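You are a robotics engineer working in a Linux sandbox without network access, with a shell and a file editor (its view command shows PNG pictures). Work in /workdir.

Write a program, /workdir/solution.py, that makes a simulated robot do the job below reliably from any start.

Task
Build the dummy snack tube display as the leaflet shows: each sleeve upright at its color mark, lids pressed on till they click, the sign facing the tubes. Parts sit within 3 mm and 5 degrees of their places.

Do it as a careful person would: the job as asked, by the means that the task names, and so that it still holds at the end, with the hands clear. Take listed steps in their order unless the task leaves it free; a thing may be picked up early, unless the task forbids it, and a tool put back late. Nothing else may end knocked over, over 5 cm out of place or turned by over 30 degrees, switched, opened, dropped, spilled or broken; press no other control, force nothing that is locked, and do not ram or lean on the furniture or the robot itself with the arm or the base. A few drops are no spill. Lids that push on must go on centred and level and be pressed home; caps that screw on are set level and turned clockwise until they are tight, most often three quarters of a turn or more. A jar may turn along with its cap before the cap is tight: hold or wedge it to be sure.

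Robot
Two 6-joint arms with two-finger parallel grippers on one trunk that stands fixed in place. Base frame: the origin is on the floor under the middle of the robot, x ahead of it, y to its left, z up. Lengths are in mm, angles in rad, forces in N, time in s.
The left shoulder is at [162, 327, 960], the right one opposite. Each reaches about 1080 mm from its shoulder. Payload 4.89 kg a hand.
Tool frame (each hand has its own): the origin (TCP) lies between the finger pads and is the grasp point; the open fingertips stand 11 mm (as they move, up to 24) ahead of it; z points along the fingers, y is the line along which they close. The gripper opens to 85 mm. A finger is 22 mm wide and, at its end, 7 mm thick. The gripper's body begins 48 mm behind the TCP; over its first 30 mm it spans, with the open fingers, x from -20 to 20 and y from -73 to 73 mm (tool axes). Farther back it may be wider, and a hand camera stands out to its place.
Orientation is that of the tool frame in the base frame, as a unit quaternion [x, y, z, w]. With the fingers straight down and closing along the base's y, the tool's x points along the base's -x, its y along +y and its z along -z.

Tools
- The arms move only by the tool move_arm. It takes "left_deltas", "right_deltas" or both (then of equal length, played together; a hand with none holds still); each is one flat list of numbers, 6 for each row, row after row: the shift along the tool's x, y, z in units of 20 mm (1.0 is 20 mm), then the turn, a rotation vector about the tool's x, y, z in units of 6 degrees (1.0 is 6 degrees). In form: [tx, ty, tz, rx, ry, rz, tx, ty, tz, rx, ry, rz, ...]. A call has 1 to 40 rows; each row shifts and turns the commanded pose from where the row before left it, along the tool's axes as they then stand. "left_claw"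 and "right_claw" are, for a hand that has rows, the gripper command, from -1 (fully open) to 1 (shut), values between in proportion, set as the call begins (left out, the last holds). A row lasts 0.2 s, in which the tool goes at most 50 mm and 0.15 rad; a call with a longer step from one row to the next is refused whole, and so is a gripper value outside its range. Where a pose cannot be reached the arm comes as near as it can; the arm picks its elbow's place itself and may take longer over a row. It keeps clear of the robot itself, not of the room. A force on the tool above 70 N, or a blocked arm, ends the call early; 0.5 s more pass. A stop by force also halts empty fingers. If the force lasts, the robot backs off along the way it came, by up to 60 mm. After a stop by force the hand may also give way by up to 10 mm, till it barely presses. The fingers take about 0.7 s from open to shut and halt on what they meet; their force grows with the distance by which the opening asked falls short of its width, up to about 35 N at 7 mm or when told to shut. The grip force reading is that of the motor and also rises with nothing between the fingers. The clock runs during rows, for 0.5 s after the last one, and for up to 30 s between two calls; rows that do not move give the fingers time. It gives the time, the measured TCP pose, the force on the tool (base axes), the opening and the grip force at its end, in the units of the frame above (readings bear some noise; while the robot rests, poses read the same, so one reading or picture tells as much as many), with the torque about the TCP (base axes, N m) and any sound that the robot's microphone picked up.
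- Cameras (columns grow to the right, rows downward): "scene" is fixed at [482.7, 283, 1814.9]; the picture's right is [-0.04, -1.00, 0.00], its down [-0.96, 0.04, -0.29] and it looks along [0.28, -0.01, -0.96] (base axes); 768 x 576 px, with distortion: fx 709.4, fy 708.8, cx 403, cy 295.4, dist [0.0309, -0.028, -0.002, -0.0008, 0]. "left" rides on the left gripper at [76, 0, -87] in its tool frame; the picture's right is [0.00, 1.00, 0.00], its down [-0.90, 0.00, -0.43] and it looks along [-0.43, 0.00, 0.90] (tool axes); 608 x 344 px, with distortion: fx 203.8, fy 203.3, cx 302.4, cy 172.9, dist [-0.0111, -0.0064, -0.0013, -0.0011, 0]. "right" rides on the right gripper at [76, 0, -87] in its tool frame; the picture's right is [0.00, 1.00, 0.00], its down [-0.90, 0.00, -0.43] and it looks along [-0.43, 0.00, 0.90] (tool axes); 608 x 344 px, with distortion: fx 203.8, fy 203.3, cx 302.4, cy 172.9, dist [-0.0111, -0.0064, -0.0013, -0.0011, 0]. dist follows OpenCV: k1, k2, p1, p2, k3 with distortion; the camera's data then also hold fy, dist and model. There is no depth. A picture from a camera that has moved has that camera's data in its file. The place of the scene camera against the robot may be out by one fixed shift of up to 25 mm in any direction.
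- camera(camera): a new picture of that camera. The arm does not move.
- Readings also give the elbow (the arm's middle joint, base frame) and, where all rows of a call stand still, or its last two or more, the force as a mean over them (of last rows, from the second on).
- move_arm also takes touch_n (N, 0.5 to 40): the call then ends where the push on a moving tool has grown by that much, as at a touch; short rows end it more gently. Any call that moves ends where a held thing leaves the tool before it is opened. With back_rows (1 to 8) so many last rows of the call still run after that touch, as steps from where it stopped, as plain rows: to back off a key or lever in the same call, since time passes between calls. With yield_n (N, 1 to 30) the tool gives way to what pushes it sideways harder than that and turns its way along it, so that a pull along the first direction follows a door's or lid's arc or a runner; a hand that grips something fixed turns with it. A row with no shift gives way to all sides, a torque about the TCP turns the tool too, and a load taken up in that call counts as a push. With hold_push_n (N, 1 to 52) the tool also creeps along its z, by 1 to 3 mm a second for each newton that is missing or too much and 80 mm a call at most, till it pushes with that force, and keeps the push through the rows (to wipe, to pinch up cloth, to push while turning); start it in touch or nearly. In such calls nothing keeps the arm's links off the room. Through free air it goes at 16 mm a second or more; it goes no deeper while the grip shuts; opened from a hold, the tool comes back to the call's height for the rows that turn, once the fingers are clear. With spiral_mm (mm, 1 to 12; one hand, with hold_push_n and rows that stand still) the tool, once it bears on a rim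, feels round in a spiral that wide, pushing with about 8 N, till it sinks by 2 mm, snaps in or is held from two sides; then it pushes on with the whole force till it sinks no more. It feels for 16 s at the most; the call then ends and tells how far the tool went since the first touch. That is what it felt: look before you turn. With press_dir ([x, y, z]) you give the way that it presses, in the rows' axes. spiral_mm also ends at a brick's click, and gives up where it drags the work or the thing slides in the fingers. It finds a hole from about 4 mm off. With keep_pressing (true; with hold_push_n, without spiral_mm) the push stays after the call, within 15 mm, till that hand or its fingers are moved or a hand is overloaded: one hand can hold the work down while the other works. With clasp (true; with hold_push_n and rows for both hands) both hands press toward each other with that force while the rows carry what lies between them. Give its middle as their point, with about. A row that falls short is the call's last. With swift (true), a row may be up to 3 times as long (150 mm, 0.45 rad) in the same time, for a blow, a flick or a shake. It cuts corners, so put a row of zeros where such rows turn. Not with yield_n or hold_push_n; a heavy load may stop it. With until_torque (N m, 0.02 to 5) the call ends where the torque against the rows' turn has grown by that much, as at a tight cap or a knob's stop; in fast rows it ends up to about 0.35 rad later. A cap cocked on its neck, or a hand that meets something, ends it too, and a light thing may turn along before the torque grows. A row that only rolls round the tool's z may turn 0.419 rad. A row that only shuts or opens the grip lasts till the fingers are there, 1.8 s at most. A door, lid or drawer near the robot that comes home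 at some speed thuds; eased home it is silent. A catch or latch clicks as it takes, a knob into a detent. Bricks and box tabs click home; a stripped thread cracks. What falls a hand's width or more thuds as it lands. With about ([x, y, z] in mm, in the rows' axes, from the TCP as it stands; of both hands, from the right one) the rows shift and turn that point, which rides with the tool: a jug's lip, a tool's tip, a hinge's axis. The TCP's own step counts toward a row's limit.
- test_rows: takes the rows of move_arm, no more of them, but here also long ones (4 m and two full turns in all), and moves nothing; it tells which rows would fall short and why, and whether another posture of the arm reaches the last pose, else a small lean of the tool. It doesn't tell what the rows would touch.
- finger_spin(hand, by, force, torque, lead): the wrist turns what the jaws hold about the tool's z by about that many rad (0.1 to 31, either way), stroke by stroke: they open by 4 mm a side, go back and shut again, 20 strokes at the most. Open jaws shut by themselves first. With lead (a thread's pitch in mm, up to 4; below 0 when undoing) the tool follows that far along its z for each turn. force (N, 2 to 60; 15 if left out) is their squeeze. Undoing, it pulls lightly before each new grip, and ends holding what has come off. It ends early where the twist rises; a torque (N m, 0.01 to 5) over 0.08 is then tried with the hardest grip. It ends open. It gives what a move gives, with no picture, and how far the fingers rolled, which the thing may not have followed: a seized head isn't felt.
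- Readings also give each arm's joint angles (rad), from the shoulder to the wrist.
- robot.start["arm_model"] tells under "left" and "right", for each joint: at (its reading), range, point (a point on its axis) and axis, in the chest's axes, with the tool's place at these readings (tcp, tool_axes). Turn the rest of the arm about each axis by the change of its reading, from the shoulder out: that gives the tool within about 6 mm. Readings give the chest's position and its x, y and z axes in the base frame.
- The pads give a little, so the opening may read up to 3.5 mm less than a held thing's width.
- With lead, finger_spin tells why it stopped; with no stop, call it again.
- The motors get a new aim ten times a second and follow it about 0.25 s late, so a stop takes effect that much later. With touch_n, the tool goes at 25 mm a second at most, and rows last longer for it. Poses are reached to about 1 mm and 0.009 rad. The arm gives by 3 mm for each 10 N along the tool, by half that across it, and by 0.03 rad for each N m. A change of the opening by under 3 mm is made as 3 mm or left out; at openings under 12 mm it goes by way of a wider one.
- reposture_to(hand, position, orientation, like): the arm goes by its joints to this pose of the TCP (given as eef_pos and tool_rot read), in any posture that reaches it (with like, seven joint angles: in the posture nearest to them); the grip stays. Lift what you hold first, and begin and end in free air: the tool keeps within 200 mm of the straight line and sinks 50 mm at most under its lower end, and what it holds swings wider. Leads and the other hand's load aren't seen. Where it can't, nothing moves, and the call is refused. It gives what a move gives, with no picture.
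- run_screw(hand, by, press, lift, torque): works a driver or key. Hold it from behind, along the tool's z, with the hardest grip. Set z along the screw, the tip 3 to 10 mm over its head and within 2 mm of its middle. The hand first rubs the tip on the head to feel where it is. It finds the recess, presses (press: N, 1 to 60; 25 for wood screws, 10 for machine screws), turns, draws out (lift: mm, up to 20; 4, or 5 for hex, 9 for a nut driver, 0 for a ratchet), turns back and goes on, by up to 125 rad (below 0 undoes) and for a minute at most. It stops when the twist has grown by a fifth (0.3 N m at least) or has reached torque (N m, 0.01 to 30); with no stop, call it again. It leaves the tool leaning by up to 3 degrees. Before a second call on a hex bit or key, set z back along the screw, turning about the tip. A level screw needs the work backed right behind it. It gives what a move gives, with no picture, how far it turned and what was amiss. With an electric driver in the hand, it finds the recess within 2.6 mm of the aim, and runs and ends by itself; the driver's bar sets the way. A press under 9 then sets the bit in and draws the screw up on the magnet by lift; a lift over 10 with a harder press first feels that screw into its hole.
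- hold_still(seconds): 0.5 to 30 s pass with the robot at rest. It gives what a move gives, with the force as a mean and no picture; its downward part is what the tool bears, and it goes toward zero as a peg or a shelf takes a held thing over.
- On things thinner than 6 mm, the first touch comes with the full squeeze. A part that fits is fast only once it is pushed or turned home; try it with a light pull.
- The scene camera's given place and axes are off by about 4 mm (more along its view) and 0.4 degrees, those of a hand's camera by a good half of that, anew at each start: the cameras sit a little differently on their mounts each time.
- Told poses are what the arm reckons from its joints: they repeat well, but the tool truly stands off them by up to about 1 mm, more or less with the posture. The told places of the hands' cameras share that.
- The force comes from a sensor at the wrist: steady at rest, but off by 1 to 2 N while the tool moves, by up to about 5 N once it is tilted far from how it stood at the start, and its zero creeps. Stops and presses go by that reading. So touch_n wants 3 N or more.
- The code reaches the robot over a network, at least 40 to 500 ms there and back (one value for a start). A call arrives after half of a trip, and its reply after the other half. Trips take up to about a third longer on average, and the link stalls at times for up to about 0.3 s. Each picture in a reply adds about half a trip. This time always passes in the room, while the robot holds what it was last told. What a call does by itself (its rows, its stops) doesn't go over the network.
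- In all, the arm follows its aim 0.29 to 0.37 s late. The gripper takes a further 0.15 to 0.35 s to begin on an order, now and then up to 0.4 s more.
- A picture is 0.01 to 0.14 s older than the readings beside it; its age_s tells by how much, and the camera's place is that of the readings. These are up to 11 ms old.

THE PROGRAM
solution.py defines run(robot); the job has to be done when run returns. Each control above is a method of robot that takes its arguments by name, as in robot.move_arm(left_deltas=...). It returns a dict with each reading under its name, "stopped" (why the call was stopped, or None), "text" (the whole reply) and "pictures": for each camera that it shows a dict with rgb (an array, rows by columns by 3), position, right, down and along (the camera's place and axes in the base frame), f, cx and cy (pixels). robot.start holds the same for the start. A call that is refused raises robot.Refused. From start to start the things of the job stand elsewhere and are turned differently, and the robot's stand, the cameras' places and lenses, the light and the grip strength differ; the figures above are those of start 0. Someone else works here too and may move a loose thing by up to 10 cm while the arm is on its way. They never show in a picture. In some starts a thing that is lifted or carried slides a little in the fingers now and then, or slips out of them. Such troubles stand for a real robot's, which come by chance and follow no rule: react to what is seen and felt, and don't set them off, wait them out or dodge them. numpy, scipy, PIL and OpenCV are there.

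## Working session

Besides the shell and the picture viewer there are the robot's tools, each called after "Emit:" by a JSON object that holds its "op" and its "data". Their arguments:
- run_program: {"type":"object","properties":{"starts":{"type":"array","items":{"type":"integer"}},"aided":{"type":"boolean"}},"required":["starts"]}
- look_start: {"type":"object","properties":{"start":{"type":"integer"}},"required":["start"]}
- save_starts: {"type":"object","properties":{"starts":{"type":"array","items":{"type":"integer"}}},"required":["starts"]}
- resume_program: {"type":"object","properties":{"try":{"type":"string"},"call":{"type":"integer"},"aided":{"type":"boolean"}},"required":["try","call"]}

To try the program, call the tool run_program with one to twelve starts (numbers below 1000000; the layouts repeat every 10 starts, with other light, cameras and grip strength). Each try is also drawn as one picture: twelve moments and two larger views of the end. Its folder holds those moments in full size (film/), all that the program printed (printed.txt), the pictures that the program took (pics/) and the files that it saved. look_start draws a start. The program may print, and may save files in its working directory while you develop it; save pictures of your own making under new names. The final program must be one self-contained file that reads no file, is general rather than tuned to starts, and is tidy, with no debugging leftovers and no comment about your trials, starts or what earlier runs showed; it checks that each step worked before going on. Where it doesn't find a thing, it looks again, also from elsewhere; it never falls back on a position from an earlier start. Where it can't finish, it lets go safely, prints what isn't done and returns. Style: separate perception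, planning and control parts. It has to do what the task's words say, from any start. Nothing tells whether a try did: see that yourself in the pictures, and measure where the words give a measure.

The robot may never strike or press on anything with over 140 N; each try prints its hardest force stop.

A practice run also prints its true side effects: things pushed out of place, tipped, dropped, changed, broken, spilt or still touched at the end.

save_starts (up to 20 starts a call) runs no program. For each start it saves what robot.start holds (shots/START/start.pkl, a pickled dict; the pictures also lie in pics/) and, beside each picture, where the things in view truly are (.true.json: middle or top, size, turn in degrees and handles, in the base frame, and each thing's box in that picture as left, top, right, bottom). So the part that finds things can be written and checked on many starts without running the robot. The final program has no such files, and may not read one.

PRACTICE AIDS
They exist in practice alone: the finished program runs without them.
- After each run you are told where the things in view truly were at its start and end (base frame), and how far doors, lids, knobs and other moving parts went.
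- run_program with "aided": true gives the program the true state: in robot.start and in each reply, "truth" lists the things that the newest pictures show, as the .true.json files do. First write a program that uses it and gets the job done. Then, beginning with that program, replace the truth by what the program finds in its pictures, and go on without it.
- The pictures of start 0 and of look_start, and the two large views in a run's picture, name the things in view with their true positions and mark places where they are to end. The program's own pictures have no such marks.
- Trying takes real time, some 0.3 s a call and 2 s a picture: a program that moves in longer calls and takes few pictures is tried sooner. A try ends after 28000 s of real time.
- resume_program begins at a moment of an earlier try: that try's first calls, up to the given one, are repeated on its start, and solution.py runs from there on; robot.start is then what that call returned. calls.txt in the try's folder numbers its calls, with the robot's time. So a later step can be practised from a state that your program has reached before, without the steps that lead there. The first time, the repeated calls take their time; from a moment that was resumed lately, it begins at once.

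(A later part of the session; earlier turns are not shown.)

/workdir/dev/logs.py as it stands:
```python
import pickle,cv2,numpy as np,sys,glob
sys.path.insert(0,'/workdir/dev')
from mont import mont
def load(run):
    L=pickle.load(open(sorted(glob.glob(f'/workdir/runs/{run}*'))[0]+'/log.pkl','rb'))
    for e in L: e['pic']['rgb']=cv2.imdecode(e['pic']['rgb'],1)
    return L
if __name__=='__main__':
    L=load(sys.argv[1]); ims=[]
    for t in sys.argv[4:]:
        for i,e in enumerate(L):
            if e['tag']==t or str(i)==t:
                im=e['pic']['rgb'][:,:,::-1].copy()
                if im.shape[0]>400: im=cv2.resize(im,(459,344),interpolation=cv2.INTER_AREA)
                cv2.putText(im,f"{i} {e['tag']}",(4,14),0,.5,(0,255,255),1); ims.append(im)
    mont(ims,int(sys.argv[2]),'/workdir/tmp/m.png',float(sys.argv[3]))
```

```bash
cd /workdir/dev; sed -n 381,740p p2_plan.py
```

```text
    """How one hand takes a thing, and the tool's frame once the thing is over its goal."""
    thing: Thing
    grasp: Grasp
    opening: float
    hover: Frame
    cost: float

    @property
    def pick(self):
        return self.thing.frame @ self.grasp.frame


def backed(tool, distance):
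    return tool.shifted(-distance * tool.R[:, 2])


def look_pose(world, pick):
    """Back from a grasp, and up, until the fingers are over all loose parts."""
    height = world.table_z + world.headroom() + 24
    pose = backed(pick, np.clip((height - pick.p[2]) / max(-pick.R[2, 2], 0.1), 55.0, 170.0))
    return pose.shifted(max(height - pose.p[2], 0) * UP)


def lift_pose(arm, pick, height):
    """Straight up from a grasp, or back along the fingers where the arm doesn't reach that."""
    above = pick.shifted(height * UP)
    spare = arm.solve(above.p[None], above.R[None])[0][0]
    return above if spare > 2 else backed(pick, height / max(-pick.R[2, 2], 0.3))


def clear_height(world, thing):
    """How far a thing has to go up to be free of what it stands on, in or around."""
    under = [other for other in itertools.chain(*world.stacks) if math.dist(other.centre[:2], thing.centre[:2]) < 25]
    if thing.kind == "sign":
        under = [other for other in (world.rest, world.stand) if other and other.distance(thing.frame.p) < 10]
    spare = 9 + SIGN_SAG * (thing.kind == "sign")
    return max([LIFT] + [other.surface()[:, 2].max() - thing.surface()[:, 2].min() + spare for other in under])


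def carrying_way(planner, thing, grasp, start, goal, margin=11.0):
    balls = np.vstack([hand_balls(grasp.width), grasp.frame.inverse().carry(part_balls(thing.kind))])
    return planner.way(start, goal, balls, margin, 16.0, keep_low=True)


def first_with_way(planner, moves):
    """The cheapest of the moves whose thing can be carried."""
    for move in sorted((move for move in moves if np.isfinite(move.cost)), key=lambda move: move.cost)[:8]:
        lift = lift_pose(planner.arm, move.pick, clear_height(planner.world, move.thing))
        if carrying_way(planner, move.thing, move.grasp, lift, move.hover, 14.0):
            return move
    return None


def round_grasp(shape, degrees, cost, end=ORIGIN):
    """A grip across a round part, closing along its y and leaning against its axis."""
    lean = math.radians(degrees)
    axes, tip = tool_frame(np.zeros(3), 0.0, lean).R, fingertip_reach(shape.grip_width)
    if shape.height > 40:
        pad, height = np.array([0, 0, tip - 15.0]), shape.tip_height + 15.0
    else:
        pad = np.array([np.clip(13.0 * lean, -9.5, 9.5), 0, tip])
        height = shape.tip_height + (11 - abs(pad[0])) * abs(math.sin(lean))
    return Grasp(end @ Frame(height * UP - axes @ pad, axes), shape.grip_width, shape.squeeze, cost)


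def seating_grasps(kind):
    return [round_grasp(SHAPES[kind], *pair) for pair in LEAN_COSTS.items()]


def all_grasps(kind):
    """Also steep ones, and those from the foot's side."""
    foot = DISC if kind == "weight" else SHAPES[kind]
    return [round_grasp(shape, degrees, cost, end) for degrees, cost in {**LEAN_COSTS, **STEEP_LEAN_COSTS}.items()
            for shape, end in ((SHAPES[kind], ORIGIN), (foot, upside_down(foot.height)))]


def giving_costs(planner, grasp, goals, drop):
    """The tool's frames over some goals of a part, and what it costs to let go of the part at each."""
    tools = [goal @ grasp.frame for goal in goals]
    choices = [[tool, tool.shifted((drop + HOVER) * UP), backed(tool, 25), backed(tool, 60)] for tool in tools]
    return [choice[1] for choice in choices], planner.costs(choices, hand_balls(grasp.width + 12), 2.0)


def turning_costs(arm, starts, ends):
    yaws = [np.array([arm.to_polar(tool_pose(tool))[3] for tool in tools]) for tools in (starts, ends)]
    return 3.0 * np.abs(yaws[0][:, None] - yaws[1])


def ways_to_take(planner, part, grasps):
    """For each grasp that can be had: it, its frames all round the part's axis, and the opening and cost for each."""
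    arm, world, planner = planner.arm, planner.world, planner.without(part)
    rise = clear_height(world, part)
    for grasp in grasps:
        spun = [standing(0, 0, 0, yaw) @ grasp.frame for yaw in YAWS]
        picks = [part.frame @ frame for frame in spun]
        choices = [[pick, backed(pick, 20), backed(pick, 45), look_pose(world, pick), lift_pose(arm, pick, rise)]
                   for pick in picks]
        openings = np.array([min(grasp.width + 24, 85), grasp.width + 10])
        costs = np.array([planner.costs(choices, hand_balls(opening), 3.0) for opening in openings]) + [[0], [12]]
        if np.isfinite(costs).any():
            costs += [20.0 * (not planner.sees(pick.to_world(HAND_CAMERA.p), part.centre)) + 60 * abs(pick.R[2, 1])
                      for pick in picks]
            yield grasp, spun, openings[costs.argmin(0)], grasp.cost + costs.min(0)


def plan_move(planner, part, takings, goals, drop=0.0, beneath=()):
    """A move that brings a round part to one of some frames, which it meets the drop's height before it is there."""
    planner, at_goal, moves = planner.without(part), planner.without(part, *beneath), []
    for grasp, spun, openings, taking in takings:
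        hovers, giving = giving_costs(at_goal, grasp, goals, drop)
        if np.isinf(giving).all():
            continue
        costs = taking[:, None] + giving + turning_costs(planner.arm, [part.frame @ frame for frame in spun], hovers)
        for _ in range(2):
            i, j = np.unravel_index(costs.argmin(), costs.shape)
            if np.isfinite(costs[i, j]):
                moves.append(Move(part, replace(grasp, frame=spun[i]), openings[i], hovers[j], costs[i, j]))
                costs[np.abs(wrap(YAWS - YAWS[i])) < 0.6] = np.inf
        if moves and min(move.cost for move in moves) < grasp.cost + 25:
            move = first_with_way(planner, moves)
            if move:
                return move
            moves = []
    return first_with_way(planner, moves)


def pairings(world, kind):
    """The (part, pocket)s that may come next, those with short ways first."""
    pairs = [(part, index) for part in world.loose for index in world.open_pockets(kind)
             if part.kind == kind and (kind != "sleeve" or part.color == world.marks[index])]
    along = world.stand.frame.R[:, 0]
    return sorted(pairs, key=lambda pair: world.stand.distance(pair[0].centre) + 40 * (pair[1] != 1)
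                  + 0.3 * abs((pair[0].centre - world.pocket(pair[1])) @ along))


def plan_seating(planner, kind):
    """The pocket that gets a part of this kind next and the move that brings it there, or None."""
    world, shape = planner.world, SHAPES[kind]
    for part, index in pairings(world, kind):
        goals = [standing(*world.seat(index, kind), yaw) for yaw in YAWS]
        takings = ways_to_take(planner, part, seating_grasps(kind))
        move = plan_move(planner, part, takings, goals, shape.entry - shape.seat, world.stacks[index])
        if move:
            return index, move
    return None


def free_places(world, thing, arms, least_room=56.0):
    """Places on the table with room for a thing, well within some arms' reach, the nearest first."""
    places = world.work_area(25.0)
    room = np.min([other.distance(places + z * UP) for other in world.things([thing]) for z in (8, 80)], axis=0)
    far = np.max([np.linalg.norm((places - arm.mount)[:, :2], axis=1) for arm in arms], axis=0)
    costs = np.linalg.norm(places - thing.centre, axis=1) + 5 * np.maximum(120 - room, 0) + 3 * np.maximum(far - 760, 0)
    costs[(room < least_room) | (far > 920)] = np.inf
    chosen = []
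    while len(chosen) < 5 and np.isfinite(costs.min()):
        chosen.append(places[costs.argmin()])
        costs[np.linalg.norm(places - chosen[-1], axis=1) < 80] = np.inf
    return chosen


def table_goals(world, part, arms):
    """Lists of frames in which to leave a part on the table for the first of the arms, the best first.

    Where a flat part can't be set upright, it is left tilted so that it falls upright, if need be from just
    over the table. Failing that, a part is laid down elsewhere, a tall one with its top toward the arm.
    """
    places = free_places(world, part, arms)
    for (degrees, height), place in itertools.product(WAYS_TO_LEAVE[part.kind], places):
        if degrees >= 90 and math.dist(place[:2], part.centre[:2]) < 70:
            continue
        toward = arms[0].bearing(place) + np.pi / 2
        yaws = toward + (np.linspace(-0.6, 0.6, 5) if degrees == 90 else YAWS[::2] if degrees else YAWS)
        yield [resting(part.kind, place + height * UP, yaw, math.radians(degrees)) @ standing(0, 0, 0, spin)
               for yaw in yaws for spin in ((np.pi / 2, -np.pi / 2) if degrees else (0.0,))]


def plan_relocation(planner, part, main_arm):
    """A move that leaves a part where the main arm has it easier, or None."""
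    takings = list(ways_to_take(planner, part, all_grasps(part.kind)))
    moves = (plan_move(planner, part, takings, goals)
             for goals in table_goals(planner.world, part, (main_arm, planner.arm)))
    return next(filter(None, moves), None)


def neighbours(world, part):
    """The loose parts that may hem a part in, the nearest first."""
    gaps = {other: other.distance(part.surface()).min() for other in world.loose if other is not part}
    return sorted((other for other in gaps if gaps[other] < 35), key=gaps.get)


def plan_setting_down(planner, part, grasp, start):
    """The tool's frame over a free place for the part that it holds, or None."""
    closing = grasp.frame.R[:, 1]
    square = replace(grasp, frame=standing(0, 0, 0, math.atan2(closing[0], closing[1])) @ grasp.frame)
    for goals in table_goals(planner.world, part, (planner.arm,)):
        hovers, costs = giving_costs(planner, square, goals, 0.0)
        costs += 5 * turning_costs(planner.arm, [start], hovers)[0]
        if np.isfinite(costs.min()) and carrying_way(planner, part, grasp, start, hovers[costs.argmin()]):
            return hovers[costs.argmin()]
    return None


def plan_press(planner, top, drag=np.zeros(3)):
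    """The frame of the shut hand whose fingertips touch a point from above, and may drag it along; or None."""
    best = (np.inf, None)
    for degrees in (0, -10, 10, -20, 20, -30, 30, -45, 45):
        lean = math.radians(degrees)
        tip = np.array([11.0 * np.sign(lean), 0.0, fingertip_reach(0.0)])
        tools = [tool_frame(np.zeros(3), yaw, lean) for yaw in YAWS]
        tools = [tool.shifted(top - tool.R @ tip) for tool in tools]
        costs = planner.costs([[tool.shifted(height * UP + share * drag) for height in (10, 40) for share in (0, 1)]
                               for tool in tools], hand_balls(0.0), 4.0)
        rolls = planner.arm.solve(np.array([tool.p for tool in tools]), np.array([tool.R for tool in tools]))[1]
        costs += abs(degrees) + np.abs(rolls) + 0.3 * np.abs([tool.R[:, 1] @ drag for tool in tools])
        if costs.min() < best[0]:
            best = (costs.min(), tools[costs.argmin()])
    return best[1]


def plan_drag(planner, part):
    """The shut hand's frame on top of a part and a shift that rolls or slides the part into the open, or None."""
    points = part.frame.to_world(part_balls(part.kind)[:, :3])
    if np.ptp(part.surface()[:, 2]) > 70:       # it would topple
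        return None

    def crowding(shift):
        gaps = [thing.distance(points + share * shift) for thing in planner.world.things([part]) for share in (0.5, 1)]
        far = math.dist((part.centre + shift)[:2], planner.arm.mount[:2])
        return np.exp(-np.maximum(gaps, -5) / 12).sum() + 0.1 * max(far - 800, 0)

    for shift in sorted((DRAG * heading(yaw) for yaw in YAWS[::2]), key=crowding)[:5]:
        plumb = part.centre - shift / 5 + np.outer(np.arange(50), UP)
        tool = plan_press(planner, plumb[part.distance(plumb) < 1].max(0), shift)
        if tool:
            return tool, shift
    return None


# ---- moving the sign

SIGN_TILT = math.radians(5)     # within its plane, so that one corner finds the slot first
SIGN_INSET = 6.0                # of that corner from its place along the slot
SIGN_ASIDE = -8.0               # across the slot, where that corner can be set on the stand's top
SIGN_OPENING = 40.0
STEADYING_OPENING = 24.0
STEADYING_SPAN = (-13.0, 20.0)  # of the strokes, across the slot


def sign_grasps():
    """Grips of the top edge near one of its ends."""
    grasps, sign, balls = [], Thing("sign", ORIGIN), hand_balls(3.0)
    for end, offset, facing, degrees in itertools.product((-1, 1), (70, 86, 50, 25), (1, -1), range(-60, 61, 10)):
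        tool = tool_frame(np.zeros(3), 0.0 if end * facing > 0 else np.pi, math.radians(degrees))
        tool = tool.shifted(np.array([end * offset, 0, SIGN_HEIGHT - 17]) - tool.R @ PAD)
        body = tool.carry(balls[balls[:, 2] < -55])
        if (sign.distance(body[:, :3]) - body[:, 3]).min() > 8:
            cost = 0.4 * abs(degrees) + 0.3 * abs(offset - 70) + 8 * (facing < 0)
            grasps.append(Grasp(tool, BOXES["sign"][1], BOXES["sign"][1], cost))
    return grasps


def near_corner(grasp_frame):
    """The sign's lower corner at the end at which it is gripped, in its own frame."""
    return np.array([math.copysign(SIGN_HALF, grasp_frame.to_world(PAD)[0]), 0.0, 0.0])


def slipped(grip, sag, droop):
    """The sign's frame in the tool's once its near corner has sunk by the sag, and the far one by the droop more."""
    corner = near_corner(grip.inverse())
    turned = grip.turned(-droop / (2 * corner[0]) * grip.R[:, 1], PAD)
    return turned.shifted(((grip.to_world(corner) - turned.to_world(corner)) @ grip.R[:, 2] - sag) * grip.R[:, 2])


def sign_entry(slot, corner, across, height):
    """The sign's frame, tilted, with a corner over the slot or beside it, at a height above the stand."""
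    end = np.sign(corner[0])
    return slot.turned(end * SIGN_TILT * slot.R[:, 1], slot.to_world(corner)).shifted(
        slot.R @ [-end * SIGN_INSET, across, SLOT_DEPTH + height])


def sign_hover(slot, grasp_frame):
    """The tool's frame to which the sign is carried."""
    return sign_entry(slot, near_corner(grasp_frame), SIGN_ASIDE, SIGN_SAG + 6) @ grasp_frame


def sign_taking_costs(planner, frame, grasps, rise):
    picks = [frame @ grasp.frame for grasp in grasps]
    choices = [[pick, backed(pick, 50), lift_pose(planner.arm, pick, rise)] for pick in picks]
    return planner.costs(choices, hand_balls(SIGN_OPENING), 6.0) + [grasp.cost for grasp in grasps]


def slotting_costs(planner, grasps):
    """The tool's frames over the slot, and what it costs to put the sign into it, for each grasp."""
    slot = planner.world.slot()
    shifts = [12 * UP] + [across * slot.R[:, 1] for across in STEADYING_SPAN]
    choices = [[sign_hover(slot, grasp.frame), backed(slot @ grasp.frame, 50)]
               + [slot.shifted(shift) @ grasp.frame for shift in shifts] for grasp in grasps]
    return [choice[0] for choice in choices], planner.costs(choices, hand_balls(STEADYING_OPENING), 5.0)


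def plan_sign(planner):
    """A move that takes the upright sign from where it is to over the slot, or None."""
    sign, grasps = planner.world.sign, sign_grasps()
    planner = planner.without(sign)
    hovers, costs = slotting_costs(planner.alone(), grasps)
    costs += sign_taking_costs(planner, sign.frame, grasps, clear_height(planner.world, sign))
    moves = [Move(sign, grasp, SIGN_OPENING, hover, cost) for grasp, hover, cost in zip(grasps, hovers, costs)]
    return first_with_way(planner.alone(), moves)


def arm_gaps(*sides):
    """For two (arm, tool frames): the gap between the arms at each pair of their frames."""
    bodies = (np.array([arm.body(tool, SIGN_OPENING) for tool in tools]) for arm, tools in sides)
    firsts, lasts = (balls[:, balls[0, :, 3] > 20] for balls in bodies)
    balls = lasts.reshape(-1, 4)
    gaps = [Body(first).distance(balls[:, :3]) - 1.4 * balls[:, 3] for first in firsts]
    return np.reshape(gaps, (len(firsts), len(lasts), -1)).min(2)


def plan_handover(giver, taker):
    """The giver's move that brings the sign to where the taker can grip its other end, or None."""
    world, sign = giver.world, giver.world.sign
    giver, taker = giver.without(sign), taker.alone().without(sign)
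    grasps = np.array([grasp for grasp in sign_grasps() if abs(grasp.frame.to_world(PAD)[0]) > 60])
    ends = np.array([near_corner(grasp.frame)[0] for grasp in grasps])
    first_costs = sign_taking_costs(giver, sign.frame, grasps, clear_height(world, sign))
    last_costs = slotting_costs(taker, grasps)[1]
    moves = []
    for place, yaw in itertools.product(free_places(world, sign, (giver.arm, taker.arm), 30.0), YAWS[::2]):
        meeting = standing(*place + (SIGN_SAG + 10) * UP, yaw)
        room = min(thing.distance(meeting.carry(part_balls("sign"))[:, :3]).min() for thing in world.things([sign]))
        if room < 25:
            continue
        giving = first_costs + sign_taking_costs(giver, meeting, grasps, 0.0) + max(70 - room, 0)
        taking = last_costs + sign_taking_costs(taker, meeting, grasps, LIFT)
        for end in (-SIGN_HALF, SIGN_HALF):
            firsts, lasts = np.isfinite(giving) & (ends == end), np.isfinite(taking) & (ends != end)
            if firsts.any() and lasts.any():
                hovers, picks = ([meeting @ grasp.frame for grasp in grasps[some]] for some in (firsts, lasts))
                gaps = arm_gaps((giver.arm, hovers), (taker.arm, picks))
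                costs = giving[firsts] + np.where(gaps > 25, taking[lasts], np.inf).min(1)
                best = costs.argmin()
                moves.append(Move(sign, grasps[firsts][best], SIGN_OPENING, hovers[best], costs[best]))
    return first_with_way(giver, moves)


def steadying_strokes(slot, tool, opening):
    """For open fingers astride the sign in its slot: where to go across the slot, and how far a row.

    The slot has play, in which the sign may lean either way. One finger tips it back as far as it
    goes, which brings its foot to the front wall; the other then slowly raises it to that wall.
    """
    gap = (opening - BOXES["sign"][1]) / 2
    tips = slot.to_local(tool.to_world(grid((-11, 11), [0], [fingertip_reach(opening)])))
    back, front = gap + 0.45 + (tips[:, 2].min() - SLOT_DEPTH) * math.radians(3.3), -gap - 1.3
    return [(back - 3, 1.5), (back, 1.0), (back - 3, 1.0), (front + 13, 3.0), (front + 7, 1.0), (front, 0.5),
            (front + 2, 0.5), (0.0, 3.0)]
```

```bash
cd /workdir/dev; cat p3_ctl.py; cat dbg.py; cat build.sh; cat show.sh; cat sumry.sh
```

```text
# ======================================================================================
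# Control
# ======================================================================================

class Trouble(Exception):
    """A step did not go as planned."""


class Lost(Trouble):
    """The held part has left the fingers."""


class Hand:
    """Moves one hand and keeps its readings.

    Rows count from the commanded pose, which the robot doesn't tell; the aim keeps track of it.
    The camera's told place is steadier than the told tool pose, so each picture trims the latter.
    """

    def __init__(self, rig, name):
        self.rig, self.name = rig, name
        self.arm = Arm(name, rig.robot.start)
        self.trim, self.falls_short = ORIGIN, False
        self.aim = self.frame
        mount = self.frame.inverse() @ camera_frame(rig.robot.start["pictures"][name])
        usual = np.linalg.norm(mount.p - HAND_CAMERA.p) < 3 and angle_between(mount, HAND_CAMERA) < 0.01
        self.mount = HAND_CAMERA if usual else mount

    def _reading(self, key):
        return self.rig.readings[f"{self.name}_{key}"]

    def _told_frame(self):
        axes = Rotation.from_quat(self._reading("tool_rot")).as_matrix()
        return Frame(np.array(self._reading("eef_pos"), float), axes)

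    @property
    def frame(self):
        """The tool's measured frame."""
        told = self._told_frame()
        return Frame(self.trim.p + told.p, self.trim.R @ told.R)

    @property
    def yaw(self):
        return tool_pose(self.aim)[3]

    @property
    def down(self):
        """The way down in the tool's axes."""
        return [float(value) for value in -self.aim.R[2]]

    @property
    def opening(self):
        return float(self._reading("width"))

    @property
    def grip_force(self):
        return float(self._reading("gripper_force"))

    @property
    def body(self):
        return self.arm.body(self.frame, self.opening)

    def picture(self):
        picture = self.rig.picture(self.name)
        seen, told = camera_frame(picture) @ self.mount.inverse(), self._told_frame()
        self.trim = Frame(seen.p - told.p, seen.R @ told.R.T)
        if not self.falls_short:
            twist = Rotation.from_matrix(seen.R @ self.aim.R.T).as_rotvec()
            play = np.linalg.norm(twist) < 0.02     # the joints' play evens out over several pictures
            self.aim = Frame(seen.p, turn((0.15 if play else 1.0) * twist) @ self.aim.R)
        return picture

    def _call(self, rows, **options):
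        """Why the call was stopped, if it was."""
        options[f"{self.name}_deltas"] = [float(value) for value in np.ravel(rows)]
        try:
            self.rig.move(**options)
        except self.rig.robot.Refused as refusal:
            return f"a move was refused: {refusal}"
        self.falls_short = "out of reach" in self.rig.readings["text"]
        return self.rig.readings["stopped"]

    def follow(self, frames, rest=0, opening=None, **options):
        """Runs through tool frames, one a row, then rests for some rows.

        Tells whether the touch that was asked for ended it. Any other stop is trouble.
        """
        rows = []
        for frame in frames:
            step = self.aim.inverse() @ frame
            rows.append(np.r_[step.p / 20, Rotation.from_matrix(step.R).as_rotvec() / math.radians(6)])
            self.aim = frame
        rows += [np.zeros(6)] * rest
        if opening is not None:
            options[f"{self.name}_claw"] = float(np.clip(1 - opening / 42.5, -1, 1))
        for first in range(0, len(rows), 40):
            stopped = self._call(rows[first:first + 40], **options)
            if stopped:
                turned = angle_between(self.aim, self.frame) > 0.02
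                self.aim = self.frame if turned else Frame(self.frame.p, self.aim.R)
                if "as much as was asked" in stopped:
                    return True
                raise (Lost if "left the tool" in stopped else Trouble)(stopped)
        return False

    def line(self, *goals, step=20.0, **options):
        """Goes straight to one tool frame after the other."""
        frames = []
        for start, goal in zip((self.aim, *goals), goals):
            spin = Rotation.from_matrix(start.R.T @ goal.R).as_rotvec()
            count = max(1, math.ceil(max(np.linalg.norm(goal.p - start.p), 200 * np.linalg.norm(spin)) / step))
            frames += [Frame(start.p + share * (goal.p - start.p), start.R @ turn(share * spin))
                       for share in np.arange(1, count + 1) / count]
        return self.follow(frames, **options)

    def shift(self, by, **options):
        return self.line(self.aim.shifted(by), **options)

    def grip(self, opening):
        """Sets the fingers' opening and waits for them."""
        self.follow([], rest=3, opening=opening)
        return self.opening

    def holds(self, width):
        return max(width - 7, width / 3) < self.opening < width + 3 and self.grip_force > 0.6

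    def take_hold(self, grasp):
        self.grip(grasp.width - grasp.squeeze)
        return self.holds(grasp.width)

    def back_off(self, distance=60.0):
        self.line(backed(self.aim, distance), step=15.0, rest=2)

    def press_down(self, force):
        """Presses straight down and eases off again, giving way sideways so that nothing is dragged."""
        for push in (force, 1.5):
            self.follow([], rest=6, hold_push_n=push, yield_n=1.5, press_dir=self.down)
        self.aim = self.frame

    def wipe(self, shift, force):
        """Goes along while it presses down."""
        self.shift(shift, step=3.0, rest=2, hold_push_n=force, press_dir=self.down)
        self.aim = Frame(self.frame.p, self.aim.R)


class Rig:
    """The robot: its newest readings, what it has heard and its two hands."""

    def __init__(self, robot):
        self.robot, self.readings = robot, robot.start
        self.hands = [Hand(self, name) for name in ("left", "right")]
        self.snaps = 0

    def move(self, **options):
        self.readings = self.robot.move_arm(**options)
        self.snaps += any("heard" in line and ("snap" in line or "click" in line)
                          for line in self.readings["text"].splitlines())

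    def picture(self, camera):
        return self.robot.camera(camera=camera)["pictures"][camera]


# ---------------------------------------------------------------- dev only
import pickle, time, builtins, sys, traceback
np.set_printoptions(precision=1, suppress=True, linewidth=220)
_trace = open('trace.txt', 'w')
def print(*a, **k):
    builtins.print('!!', *a, file=_trace, flush=True); builtins.print(*a)
def dbg(*a):
    builtins.print(*a, file=_trace, flush=True)
class D:
    log = []; job = None; truth = []; t0 = time.process_time()
def _caller():
    names = [f.name for f in traceback.extract_stack()[:-2] if hasattr(Job, f.name) and f.name not in ('run', 'look', 'look_from_above', 'go', 'travel')]
    return '/'.join(names[-2:])
_call0 = Hand._call
def _call(h, rows, **options):
    out = _call0(h, rows, **options); r = h.rig.readings
    o = ' '.join(f"{k.split('_')[0] if 'claw' not in k else 'open'}={round((1 - v) * 42.5) if 'claw' in k else v}" for k, v in options.items() if k != 'press_dir')
    extra = [l for l in r['text'].split('\n') if not l.startswith(('left_', 'right_', 'chest', 'time_s', 'left joints', 'right joints', 'stopped'))]
    e = Rotation.from_matrix(h.frame.R @ h.aim.R.T).as_rotvec() * 1000
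    dbg(f" . {r['time_s']} {_caller()} {h.name[0]} n{len(rows)} {o} p{h.frame.p} e{h.frame.p - h.aim.p} r{e.round(0).astype(int)} F{np.array(h._reading('contact_force'))} {('T%s' % (np.array(h._reading('torque'))*100).astype(int)) if 'sign' in _caller() else ''} w{h.opening}/{h.grip_force}", 'TOUCH' if 'as much as' in (out or '') else (out or '')[:150], extra or '')
    return out
Hand._call = _call
def _picture(rig, camera):
    reply = rig.robot.camera(camera=camera); p = dict(reply['pictures'][camera]); D.truth = reply.get('truth') or []
    p['rgb'] = cv2.imencode('.jpg' if D.jpg else '.png', np.asarray(p['rgb']), [cv2.IMWRITE_JPEG_QUALITY, 97] if D.jpg else [cv2.IMWRITE_PNG_COMPRESSION, 1])[1]
    D.log.append(dict(tag=_caller(), cam=camera, pic=p, truth=D.truth, world=pickle.dumps(_plain(D.job.world)), readings={k: v for k, v in rig.readings.items() if k not in ('pictures', 'text', 'truth', 'arm_model')}))
    dbg(f" # {len(D.log) - 1} {camera} {_caller()} cpu {time.process_time() - D.t0:.0f}")
    for t in D.truth:
        key = t['name']; c = np.array(t['centre'], float)
        if key == 'display sign' and 'sign' in _caller() and (st := [s for s in D.truth if s['name'] == 'display stand']):
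            q = standing(*st[0]['centre'], np.radians(st[0]['yaw'])).to_local(c) - [0, SLOT_Y, 85]
            if np.abs(q).max() < 50: dbg('   true sign in slot', q, 'tilt', t['tilt'])
        if t.get('tilt', 0) > 8 and key != 'leaflet': dbg('   TILTED', key, c, t['tilt'])
    return reply['pictures'][camera]
D.jpg = False
Rig.picture = _picture
def _plain(o):
    if isinstance(o, (list, tuple)): return [_plain(v) for v in o]
    if isinstance(o, dict): return {k: _plain(v) for k, v in o.items()}
    if isinstance(o, (World, Thing, Frame, Calibration, Arm, Grasp)): return dict({k: _plain(v) for k, v in vars(o).items()}, _type=type(o).__name__, _id=id(o))
    return o
NAMES = {'weight': 'weight', 'core': 'core', 'sleeve': 'sleeve', 'lid': 'lid', 'sign': 'display sign', 'stand': 'stand', 'rest': 'rest'}
def terr(kind, centre):
    c = [t for t in D.truth if t['name'].endswith(NAMES.get(kind, '?'))]
    if not c: return ''
    t = min(c, key=lambda t: np.linalg.norm(np.array(t['centre']) - centre))
    return f"err{centre - np.array(t['centre'])} tilt {t.get('tilt')}"
def _wrap(cls, name, show):
    f = getattr(cls, name)
    def g(*a, **k):
        t = time.process_time(); out = f(*a, **k); s = show(out, *a, **k)
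        if s: dbg(f"   {name} {s}" + (f" ({time.process_time() - t:.0f}s)" if time.process_time() - t > 2 else ''))
        return out
    setattr(cls, name, g)
def _things(w): return ' '.join(f"{t.kind[:2]}{(t.color or '')[:1]}({t.centre[0]:.0f},{t.centre[1]:.0f}{'' if t.upright else ',t%.0f' % np.degrees(t.frame.tilt)})" for t in w.things())
_wrap(World, 'survey', lambda o, w, *a, **k: ('' if w.is_complete() else 'LACKING ') + (_things(w) if D.__dict__.get('last') != (n := len(w.things())) else '') + (setattr(D, 'last', len(w.things())) or ''))
_wrap(World, 'measure', lambda o, w, v, p, **k: (f"{p.kind} {p.centre} {o} e{p.error:.1f} {terr(p.kind, p.centre)}" if o is False or sys._getframe(2).f_code.co_name == 'take' else ''))
_wrap(World, 'measure_stand', lambda o, w, *a: f"{o} {w.stand.frame.p} {np.degrees(w.stand.frame.yaw):.2f} {terr('stand', w.stand.centre)}")
_wrap(World, 'calibrate_hand', lambda o, w, n, v: f"{o} n{len(v)} z{w.table_z:.1f} {w.cameras[n].correction.p}")
_wrap(World, 'read_marks', lambda o, *a: str(o))
def _mk_held(name):
    f = getattr(World, name)
    def _held(w, v, tool):
        g = w.grip; o = f(w, v, tool)
        dbg(f"   measure_held {o} " + ('same' if w.grip is g else f"SLID {w.grip.p - g.p} {np.degrees(angle_between(w.grip, g)):.1f}") + ' ' + terr(w.held.kind, w.held.centre))
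        return o
    setattr(World, name, _held)
_mk_held('measure_held'); _mk_held('measure_held_sign')
_wrap(World, 'measure_placed', lambda o, w, v, p, i: f"{o} {w.stand.frame.to_local(p.frame.p)} {terr(p.kind, p.centre)}")
_wrap(World, 'locate', lambda o, w, p, v: f"{o} n{len(v)} {p.kind} {p.color or ''} {p.centre} tilt {np.degrees(p.frame.tilt):.0f} {terr(p.kind, p.centre)}")
_wrap(World, 'register', lambda o, w, v, s: f"{o} {v.frame.p - v.told.p}")
_wrap(World, 'sign_lean', lambda o, w: f"{o:.1f} foot {w.slot().to_local(w.sign.frame.p)}")
_wrap(World, 'measure_sign', lambda o, w, v: f"{o} {w.sign.centre} yaw {np.degrees(w.sign.frame.yaw):.1f} tilt {np.degrees(w.sign.frame.tilt):.1f} {terr('sign', w.sign.centre)}")
_wrap(Job, 'lower_sign', lambda o, *a: f'{o:.1f}')
_take0 = Job.take
def _take(job, hand, move):
    dbg(f"== {hand.name} {move.thing.kind} {move.thing.color or ''} {move.thing.centre} yaw/lean {np.degrees(tool_pose(move.pick)[3:5])} to {move.hover.p} {np.degrees(tool_pose(move.hover)[3:5])} cost {move.cost:.0f}")
    return _take0(job, hand, move)
Job.take = _take
def _restore(o, memo):
    if isinstance(o, list): return [_restore(v, memo) for v in o]
    if isinstance(o, dict) and '_type' in o:
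        if o['_id'] in memo: return memo[o['_id']]
        x = memo[o['_id']] = object.__new__(globals()[o['_type']])
        for k, v in o.items():
            if k[0] != '_': object.__setattr__(x, k, _restore(v, memo))
        return x
    if isinstance(o, dict): return {k: _restore(v, memo) for k, v in o.items()}
    return o
D.calls = 0; D.steps = []
class Counting:
    def __init__(s, robot): s._r = robot; s.start = robot.start; s.Refused = robot.Refused
    def __getattr__(s, n):
        f = getattr(s._r, n)
        def g(**k):
            D.calls += 1
            return f(**k)
        return g
_next0 = Job.next_step
def _next(job):
    out = _next0(job)
    state = dict(world=job.world, job={k: v for k, v in vars(job).items() if k not in ('rig', 'world', 'hand', 'helper')}, main=job.hand.name, snaps=job.rig.snaps,
                 hands=[{k: v for k, v in vars(h).items() if k != 'rig'} for h in job.rig.hands], readings={k: v for k, v in job.rig.readings.items() if k not in ('pictures', 'truth')})
    D.steps.append((D.calls, out and out[0], pickle.dumps(_plain(state)))); dbg(f"--- step {len(D.steps) - 1} call {D.calls}: {out and out[0]}")
    return out
Job.next_step = _next
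RESUME = None
def _job(robot):
    if not RESUME: return Job(robot)
    D.calls = RESUME[0]; s = _restore(pickle.loads(RESUME[2]), {})
    job, rig = object.__new__(Job), object.__new__(Rig); rig.robot, rig.readings, rig.hands, rig.snaps = robot, s['readings'], [], s.get('snaps', s['job']['snaps_before'])
    for v in s['hands']:
        h = object.__new__(Hand); vars(h).update(v, rig=rig); rig.hands.append(h)
    _R = Rig; globals()['Rig'] = lambda r: rig; Job.__init__(job, robot); globals()['Rig'] = _R
    for k, v in vars(World()).items(): vars(s['world']).setdefault(k, v)
    vars(job).update(s['job'], world=s['world']); job.hand, job.helper = sorted(rig.hands, key=lambda h: h.name != s['main'])
    return job
def run(robot):
    D.job = _job(Counting(robot))
    try:
        D.job.run()
    except Exception:
        print(traceback.format_exc())
    finally:
        pickle.dump(D.log, open('log.pkl', 'wb')); pickle.dump(D.steps, open('steps.pkl', 'wb'))
        builtins.print(f"t={D.job.rig.readings['time_s']:.0f} cpu={time.process_time() - D.t0:.0f} pics={len(D.log)}")
cd /workdir/dev
cat p0_head.py p1_see.py p1_world.py p2_plan.py p3_ctl.py p4_job.py > ../solution.py
for f in "$@"; do cat $f >> ../solution.py; done
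python3 -c "import ast;ast.parse(open('/workdir/solution.py').read())" && (python3 -m pyflakes ../solution.py 2>/dev/null | head)
sed -e 's/  */ /g' -e 's/\[ /[/g' -e 's/[a-z_]*\/\([a-z_]*\)/\1/' -e 's/ cpu [0-9]*//' $(ls -d /workdir/runs/$1* | head -1)/trace.txt | cut -c1-${2:-170}
cd /workdir/runs; for d in $1_*; do echo "== $d $(tail -1 $d/printed.txt)"; grep -E "^!!" $d/trace.txt | grep -v "display is built" | cut -c4-150 | uniq -c | head -${2:-12}; grep -E "true sign in slot" $d/trace.txt | tail -1;  grep sign_lean $d/trace.txt | tail -1; done
```

```bash
cd /workdir/dev; sh show.sh 054_start242 200 | grep -n -E "^!!|^--- step|measure_stand|SLID" | sed -n 1,90p; cat x_fault.py
```

```text
1:--- step 0 call 0: finding the stand
8: measure_stand True [818.3 303.4 736.1] -90.23 err[-1.7 -2.6 -3.4] tilt 0 (3s)
38:--- step 1 call 29: adding a weight
51:!! adding a weight: stopped in row 3 (left hand): the held thing left the tool; the commanded pose is now the measured one
52:--- step 2 call 38: getting clear
55:--- step 3 call 40: examining a part
63:--- step 4 call 46: adding a weight
77: measure_stand True [819.7 305.8 740.4] -90.34 err[-0.3 -0.2 0.9] tilt 0
81: measure_stand True [819.5 305.8 740.3] -90.38 err[-0.5 -0.2 0.8] tilt 0
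86: measure_stand True [820. 305.8 740.3] -90.38 err[0. -0.2 0.8] tilt 0
88:--- step 5 call 61: adding a weight
100:!! adding a weight: stopped in row 1 (left hand): the held thing left the tool; the commanded pose is now the measured one
101:--- step 6 call 69: getting clear
104:--- step 7 call 71: examining a part
112:--- step 8 call 77: adding a weight
126: measure_stand True [819.9 305.6 740.3] -90.32 err[-0.1 -0.4 0.8] tilt 0
130: measure_stand True [819.6 305.9 740.2] -90.37 err[-0.4 -0.1 0.7] tilt 0
135: measure_stand True [819.7 305.5 740.4] -90.34 err[-0.3 -0.5 0.9] tilt 0
137:--- step 9 call 92: adding a weight
151: measure_stand True [819.9 305.8 740.3] -90.32 err[-0.1 -0.2 0.8] tilt 0
155: measure_stand True [819.7 305.8 740.2] -90.31 err[-0.3 -0.2 0.7] tilt 0
160: measure_stand True [819.8 305.5 740.1] -90.39 err[-0.2 -0.5 0.6] tilt 0
162:--- step 10 call 107: adding a core
176: measure_stand True [819.8 305.5 740. ] -90.34 err[-0.2 -0.5 0.5] tilt 0
180: measure_stand True [819.9 305.8 740.2] -90.34 err[-0.1 -0.2 0.7] tilt 0
184: measure_stand True [819.8 305.7 740.1] -90.33 err[-0.2 -0.3 0.6] tilt 0
189: measure_stand True [820.1 305.7 739.9] -90.34 err[0.1 -0.3 0.4] tilt 0
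191:--- step 11 call 124: adding a core
205: measure_stand True [819.6 305.5 740.4] -90.39 err[-0.4 -0.5 0.9] tilt 0
209: measure_stand True [819.8 305.4 740.3] -90.38 err[-0.2 -0.6 0.8] tilt 0
213: measure_stand True [819.7 305.5 740.3] -90.38 err[-0.3 -0.5 0.8] tilt 0
218: measure_stand True [819.8 305.3 740.2] -90.37 err[-0.2 -0.7 0.7] tilt 0
220:--- step 12 call 141: adding a core
234: measure_held True SLID [-7.5 0.2 21.5] 4.7 err[1. -0.6 0. ] tilt 3
235:!! adding a core: the core has slid far in the fingers
236:--- step 13 call 151: getting clear
237:--- step 14 call 151: putting a core aside
243:--- step 15 call 156: examining a part
251:--- step 16 call 162: adding a core
265: measure_stand False [819.8 305.3 740.2] -90.37 err[-7.2 -0.7 0.7] tilt 0
266:!! adding a core: the stand is not where it was
267:--- step 17 call 171: getting clear
268:--- step 18 call 171: putting a core aside
274:--- step 19 call 176: examining a part
282:--- step 20 call 182: adding a core
295: measure_held True SLID [-1.8 -0.4 20.7] 0.2 err[0.1 -0.7 0.2] tilt 0
296:!! adding a core: the core has slid far in the fingers
297:--- step 21 call 191: getting clear
298:--- step 22 call 191: putting a core aside
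304:--- step 23 call 196: examining a part
312:--- step 24 call 202: adding a core
326: measure_stand True [830. 218.5 740.5] -87.60 err[3. -87.5 1. ] tilt 0
327:!! adding a core: the stand has been moved
328:--- step 25 call 211: getting clear
329:--- step 26 call 211: putting a core aside
335:--- step 27 call 216: examining a part
343:--- step 28 call 222: adding a core
357: measure_stand False [830. 218.5 740.5] -87.60 err[3. -87.5 1. ] tilt 0
358:!! adding a core: the stand is not where it was
359:--- step 29 call 231: getting clear
360:--- step 30 call 231: putting a core aside
366:--- step 31 call 236: examining a part
374:--- step 32 call 242: adding a core
388: measure_stand False [830. 218.5 740.5] -87.60 err[3. -87.5 1. ] tilt 0
389:!! adding a core: the stand is not where it was
390:--- step 33 call 251: getting clear
391:--- step 34 call 251: putting a core aside
397:--- step 35 call 256: examining a part
406:--- step 36 call 263: adding a core
420: measure_stand False [830. 218.5 740.5] -87.60 err[3. -87.5 1. ] tilt 0
421:!! adding a core: the stand is not where it was
422:--- step 37 call 272: getting clear
423:--- step 38 call 272: putting a core aside
429:--- step 39 call 277: examining a part
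437:--- step 40 call 283: adding a core
451: measure_stand True [830. 218. 740.5] -87.57 err[3. -88. 1.] tilt 0
455: measure_stand True [830. 218.6 740.5] -87.62 err[3. -87.4 1. ] tilt 0
459: measure_stand True [830.1 218.2 740.5] -87.62 err[3.1 -87.8 1. ] tilt 0
464: measure_stand True [830.1 218.3 740.5] -87.59 err[3.1 -87.7 1. ] tilt 0
466:!! adding a core: the core doesn't sit right
467:--- step 41 call 300: getting clear
468:--- step 42 call 300: examining a part
476:--- step 43 call 306: finding all things
486:--- step 44 call 314: setting a core upright
503:--- step 45 call 326: examining a part
511:--- step 46 call 332: adding a core
524: measure_held True SLID [0.7 -0.1 -10.1] 0.8 err[-0.6 0.3 -0.5] tilt 2
525: measure_stand False [830.1 218.3 740.5] -87.59 err[3.1 -87.7 1. ] tilt 0
526:!! adding a core: the stand is not where it was
527:--- step 47 call 341: getting clear

FAULT = dict(weight=0.25, core=0.35, sleeve=0.35, lid=0.3, sign=0.0); FSEED = 1
_carry0 = Job.carry
def _carry(job, hand, hover):
    if not hasattr(D, 'rng'):
        D.rng = np.random.default_rng(FSEED + int(job.rig.robot.start['pictures']['scene']['f'] * 1000)); D.faults = 0
    kind = job.world.held.kind
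    if D.rng.random() > FAULT[kind] * (1 if job.attempt == 0 else 0.3) or D.faults >= 5:
        return _carry0(job, hand, hover)
    D.faults += 1
    world, planner, (lift, grasp) = job.world, job.planner(hand), job.lift(hand)
    way = carrying_way(planner, world.held, grasp, lift, hover)
    if way is None: raise Trouble("there is no way")
    hand.line(lift, step=7.0)
    frames = planner.frames_along(way, 22.0); k = int(D.rng.random() * len(frames))
    if k: hand.follow(frames[:k])
    hand.follow(frames[k:k + 3], opening=grasp.width + 5)
    hand.grip(grasp.width - grasp.squeeze)
    raise Lost(f"FAULT {kind} at {k}/{len(frames)} z {(hand.frame @ world.grip).p[2] - 740:.0f}")
Job.carry = _carry
```

```bash
cd /workdir/dev; grep -n "^def \|^class \|    def " p1_see.py; sed -n '/^def find/,/^def swarm/p' p1_see.py; sed -n '/^def adjust/,/^def /p' p1_see.py | head -70; cat lib.py
```

```text
17:def camera_frame(picture):
23:class Calibration:
29:class View:
32:    def __init__(self, picture, calibration):
43:    def colors(self):
64:    def grain(self):
70:    def lens(self, local):
82:    def pixels(self, points):
85:    def error(self, places):
90:    def inside(self, pixels, margin=2):
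93:    def at(self, image, pixels):
98:    def _cover(self, depth, points, distance):
110:    def mask_robot(self, balls):
120:    def depth_of(self, things):
128:    def unhidden(self, local, depth):
133:    def find_edges(self, pixels, normals, tints, reach):
160:class Outline:
170:    def joined(pieces):
176:    def first(self, keep):
181:def ring_edge(eyes, count, radius, z, upper, lower, tint, crease=None, below=None):
192:    def normal(degrees):
204:def side_edges(eyes, count, radius, low, high, tint):
215:def line_edge(eyes, spacing, a, b, outward, tint, face=UP, unless=None):
228:def rectangle_edges(eyes, spacing, middle, half, z, tint, sides=(0, 1, 2, 3), unless=None):
235:def face_edges(eyes, spacing, kind, side, tint, stripe=0.0):
244:def unless_behind(eyes, piece, radius, low, high):
255:def round_edges(kind, eyes, n, aloft):
283:def sign_edges(eyes, spacing):
296:def straight_edges(kind, eyes, spacing):
315:def outline(kind, eyes, density=1.0, aloft=False):
322:class Sighting:
325:    def __init__(self, view, kind, depth, socket=None, aloft=False):
328:    def search(self, pose, reach):
346:    def errors(self, pose, glow=0.0):
352:class Fit:
358:def adjust(sightings, model, spread, reaches):
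366:    def errors(at):
385:class Probe:
393:def probes(kind):
416:def color_scores(view, kind, places, axes, depth, glare=False):
432:def edge_scores(view, kind, places, axes, depth, aloft=False):
451:def find(view, kind, ground, depth, tilt=0.0, count=4):
475:def climb(view, kind, place, yaw, tilt, depth, yaw_step):
490:def swarm(views, depths, kind, centres, directions):
def find(view, kind, ground, depth, tilt=0.0, count=4):
    """The likeliest frames of a kind of thing that rests on some of the ground's points, with their scores."""
    is_round = kind in SHAPES
    step = {"leaflet": 0.04, "stand": 0.07, "rest": 0.1}.get(kind, 0.17)
    yaws = [0.0] if is_round and abs(math.sin(tilt)) < 0.1 else np.arange(0, 2 * np.pi, step)
    pixels = view.pixels(ground + Thing(kind, resting(kind, np.zeros(3), 0.0, tilt)).centre)
    nearby = cv2.blur(view.colors[probes(kind)[0].color].astype(np.float32), (21, 21))
    ground = ground[view.inside(pixels, -20) & (view.at(nearby, pixels) > 0.1)]
    tries = []
    for yaw in yaws:
        origin = resting(kind, np.zeros(3), yaw, tilt)
        colors = color_scores(view, kind, ground + origin.p, origin.R, depth)
        likely = colors > 0.35
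        edges = edge_scores(view, kind, ground[likely] + origin.p, origin.R, depth)[0]
        tries.append(np.c_[colors[likely] * (0.2 + edges), ground[likely], np.full(len(edges), yaw)])
    tries = np.vstack(tries)
    found = []
    while len(tries) and len(found) < count:
        best = tries[tries[:, 0].argmax()]
        tries = tries[np.linalg.norm(tries[:, 1:3] - best[1:3], axis=1) > (30 if is_round else 70)]
        found.append(climb(view, kind, best[1:4], best[4], tilt, depth, len(yaws) > 1 and step))
    return sorted(found, key=lambda pair: -pair[0])


def climb(view, kind, place, yaw, tilt, depth, yaw_step):
    """Betters a rough place and yaw on ever finer grids. Returns (score, frame)."""
    turns = (0, np.pi) if kind in ("stand", "rest") else (0,)
    for size in (4.0, 2.0, 1.0) if kind not in SHAPES else (1.5, 0.7):
        places, tries = place + grid(*[np.arange(-3, 4) * size] * 2, [0]), []
        for angle in yaw + np.add.outer(turns, np.arange(-3, 4) * yaw_step * size / 8 if yaw_step else [0]).ravel():
            origin = resting(kind, np.zeros(3), angle, tilt)
            scores = (edge_scores(view, kind, places + origin.p, origin.R, depth)[0]
                      * np.sqrt(color_scores(view, kind, places + origin.p, origin.R, depth)))
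            tries.append((scores.max(), scores.argmax(), angle))
        score, index, yaw = max(tries)
        place = places[index]
    return score, resting(kind, place, yaw, tilt)


def swarm(views, depths, kind, centres, directions):
def adjust(sightings, model, spread, reaches):
    """Fits values, each near zero within its spread, so that the edges meet those in the pictures.

    For the values, the model gives each sighting's (pose, glow).
    """
    spread = np.array(spread, float)
    values = np.zeros(len(spread))

    def errors(at):
        return np.concatenate([s.errors(*placed) for s, placed in zip(sightings, model(at))])

    for reach in reaches:
        for sighting, (pose, _) in zip(sightings, model(values)):
            sighting.search(pose, reach)
        trust, error = np.concatenate([s.trust for s in sightings]), errors(values)
        slopes = np.stack([(errors(values + 0.01 * step) - error) * 100 for step in np.diag(spread)], 1)
        move = np.zeros(len(spread))
        for scale in np.array([0.6, 0.4, 0.3, 0.3]) * reach:
            weights = 1.5 * trust / (1 + ((error + slopes @ move) / scale) ** 2) ** 2
            information = slopes.T @ (weights[:, None] * slopes) + np.eye(len(spread))
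            move = -np.linalg.solve(information, slopes.T @ (weights * error) + values / spread)
        values = values + move * spread
    match = (trust * (np.abs(errors(values)) < 0.8)).sum() / max(len(trust), 1)
    return Fit(values, match, len(trust))


@dataclass
class Probe:
    """Points of a thing, in its own frame, that show a colour, if they are seen from their side."""
    points: np.ndarray
    color: str
    facing: tuple = (0, 0, 0)
    least_cosine: float = -1.0


def probes(kind):
import sys,pickle,json,glob
sys.path.insert(0,'/workdir/dev')
from logs import load
from mont import mont
for _f in ('p0_head','p1_see','p1_world','p2_plan'):
    exec(compile(open(f'/workdir/dev/{_f}.py').read(),_f,'exec'),globals())
np.set_printoptions(precision=2,suppress=True,linewidth=200)
def small(v): return Frame(np.array(v[:3],float),turn(v[3:6]))
def tcp(r,name): return Frame(np.array(r[name+'_eef_pos'],float),Rotation.from_quat(r[name+'_tool_rot']).as_matrix())
def mkview(e,corr=Frame(np.zeros(3))):
    v=View(e['pic'],corr if isinstance(corr,Calibration) else Calibration(0.,corr))
    if e['cam']!='scene':
        b=hand_balls(e['readings'][e['cam']+'_width']); b[:,:3]=tcp(e['readings'],e['cam']).to_world(b[:,:3]); v.mask_robot(b)
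    return v
def truth_things(T):
    out=[]
    for t in T:
        n=t['name']; c=t['centre']; y=math.radians(t['yaw']); z=t['foot_top_z'][0]
        if n=='display stand': out.append(Thing('stand',standing(c[0],c[1],740,y)))
        elif n=='display sign': out.append(Thing('sign',standing(c[0],c[1],z,y)))
        elif n=='sign rest': out.append(Thing('rest',standing(c[0],c[1],z,y-np.pi/2)))
        elif n in('tube lid','wooden core','ballast weight') or 'sleeve' in n:
            k=n.split()[-1]; th=Thing(k,standing(c[0],c[1],z),1.0,True,np.array([50.*(n.split()[0]==q) for q in COLORS])); th.tilt=t['tilt']; out.append(th)
    return out
def draw(s,pose,glow=0,k=3,im=None):
    if im is None: im=cv2.resize(np.clip(s.view.rgb[:,:,::-1],0,255).astype(np.uint8),None,fx=k,fy=k,interpolation=cv2.INTER_CUBIC)
    e=s.errors(pose,glow)
    for p,t,er in zip(s.view.lens(pose.to_world(s.points)),s.trust,e):
        c=(0,255,0) if abs(er)<.8 and t>.3 else (0,0,255)
        cv2.circle(im,tuple(np.rint((p+.5)*k-.5).astype(int)),1,c,-1)
    return im
MOUNT=Frame(np.array([75.68,0,-87.]),Rotation.from_euler('xyz',[-.4453,0,np.pi/2]).as_matrix())
def ktcp(e): return camera_frame(e['pic'])@MOUNT.inverse()
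def restore(e):
    memo={}
    def go(o):
        if isinstance(o,list): return [go(v) for v in o]
        if isinstance(o,dict) and '_type' in o:
            if o['_id'] in memo: return memo[o['_id']]
            c=globals()[o['_type']]; x=object.__new__(c); memo[o['_id']]=x
            for k,v in o.items():
                if k[0]!='_': object.__setattr__(x,k,go(v))
            return x
        if isinstance(o,dict): return {k:go(v) for k,v in o.items()}
        return o
    w=go(pickle.loads(e['world']))
    for k,v in vars(World()).items():
        if not hasattr(w,k): setattr(w,k,v)
    return w
_st=pickle.load(open('/workdir/shots/0/start.pkl','rb')); ARMS={n:Arm(n,_st) for n in('left','right')}
def wview(e,w=None):
    w=w or restore(e); v=View(e['pic'],w.cameras[e['cam']]); r=e['readings']
    v.mask_robot(np.vstack([ktcp(e).carry(hand_balls(r[n+'_width'])) if n==e['cam'] else ARMS[n].body(tcp(r,n),r[n+'_width']) for n in ARMS]))
    return w,v
def tsign(e):
    t=[t for t in e['truth'] if t['name']=='display sign']
    return t and t[0]
def base(v,k=2,mask=True):
    im=np.clip(v.rgb[:,:,::-1],0,255).astype(np.uint8).copy()
    if mask: im[np.isfinite(v.robot_depth),0]=200
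    return cv2.resize(im,None,fx=k,fy=k,interpolation=cv2.INTER_CUBIC)
def show(v,thing,depth=None,k=2,im=None,reach=1.5):
    s=Sighting(v,thing.kind,v.robot_depth if depth is None else depth); pose=v.frame.inverse()@thing.frame; s.search(pose,reach)
    return draw(s,pose,0,k,base(v,k) if im is None else im)
def step_state(run,k):
    S=pickle.load(open(sorted(glob.glob(f'/workdir/runs/{run}*'))[0]+'/steps.pkl','rb')); memo={}
    def go(o):
        if isinstance(o,list): return [go(v) for v in o]
        if isinstance(o,dict) and '_type' in o:
            if o['_id'] in memo: return memo[o['_id']]
            x=memo[o['_id']]=object.__new__(globals()[o['_type']])
            for k,v in o.items():
                if k[0]!='_': object.__setattr__(x,k,go(v))
            return x
        return {k:go(v) for k,v in o.items()} if isinstance(o,dict) else o
    return go(pickle.loads(S[k][2]))
def step_planner(s,name,attempt=0):
    w=s['world']; o=[n for n in ARMS if n!=name][0]; r=s['readings']
    return Planner(ARMS[name],w,w.things()+[Body(ARMS[o].body(tcp(r,o),r[o+'_width']))]+[w.held]*(w.holder==o),attempt)
```

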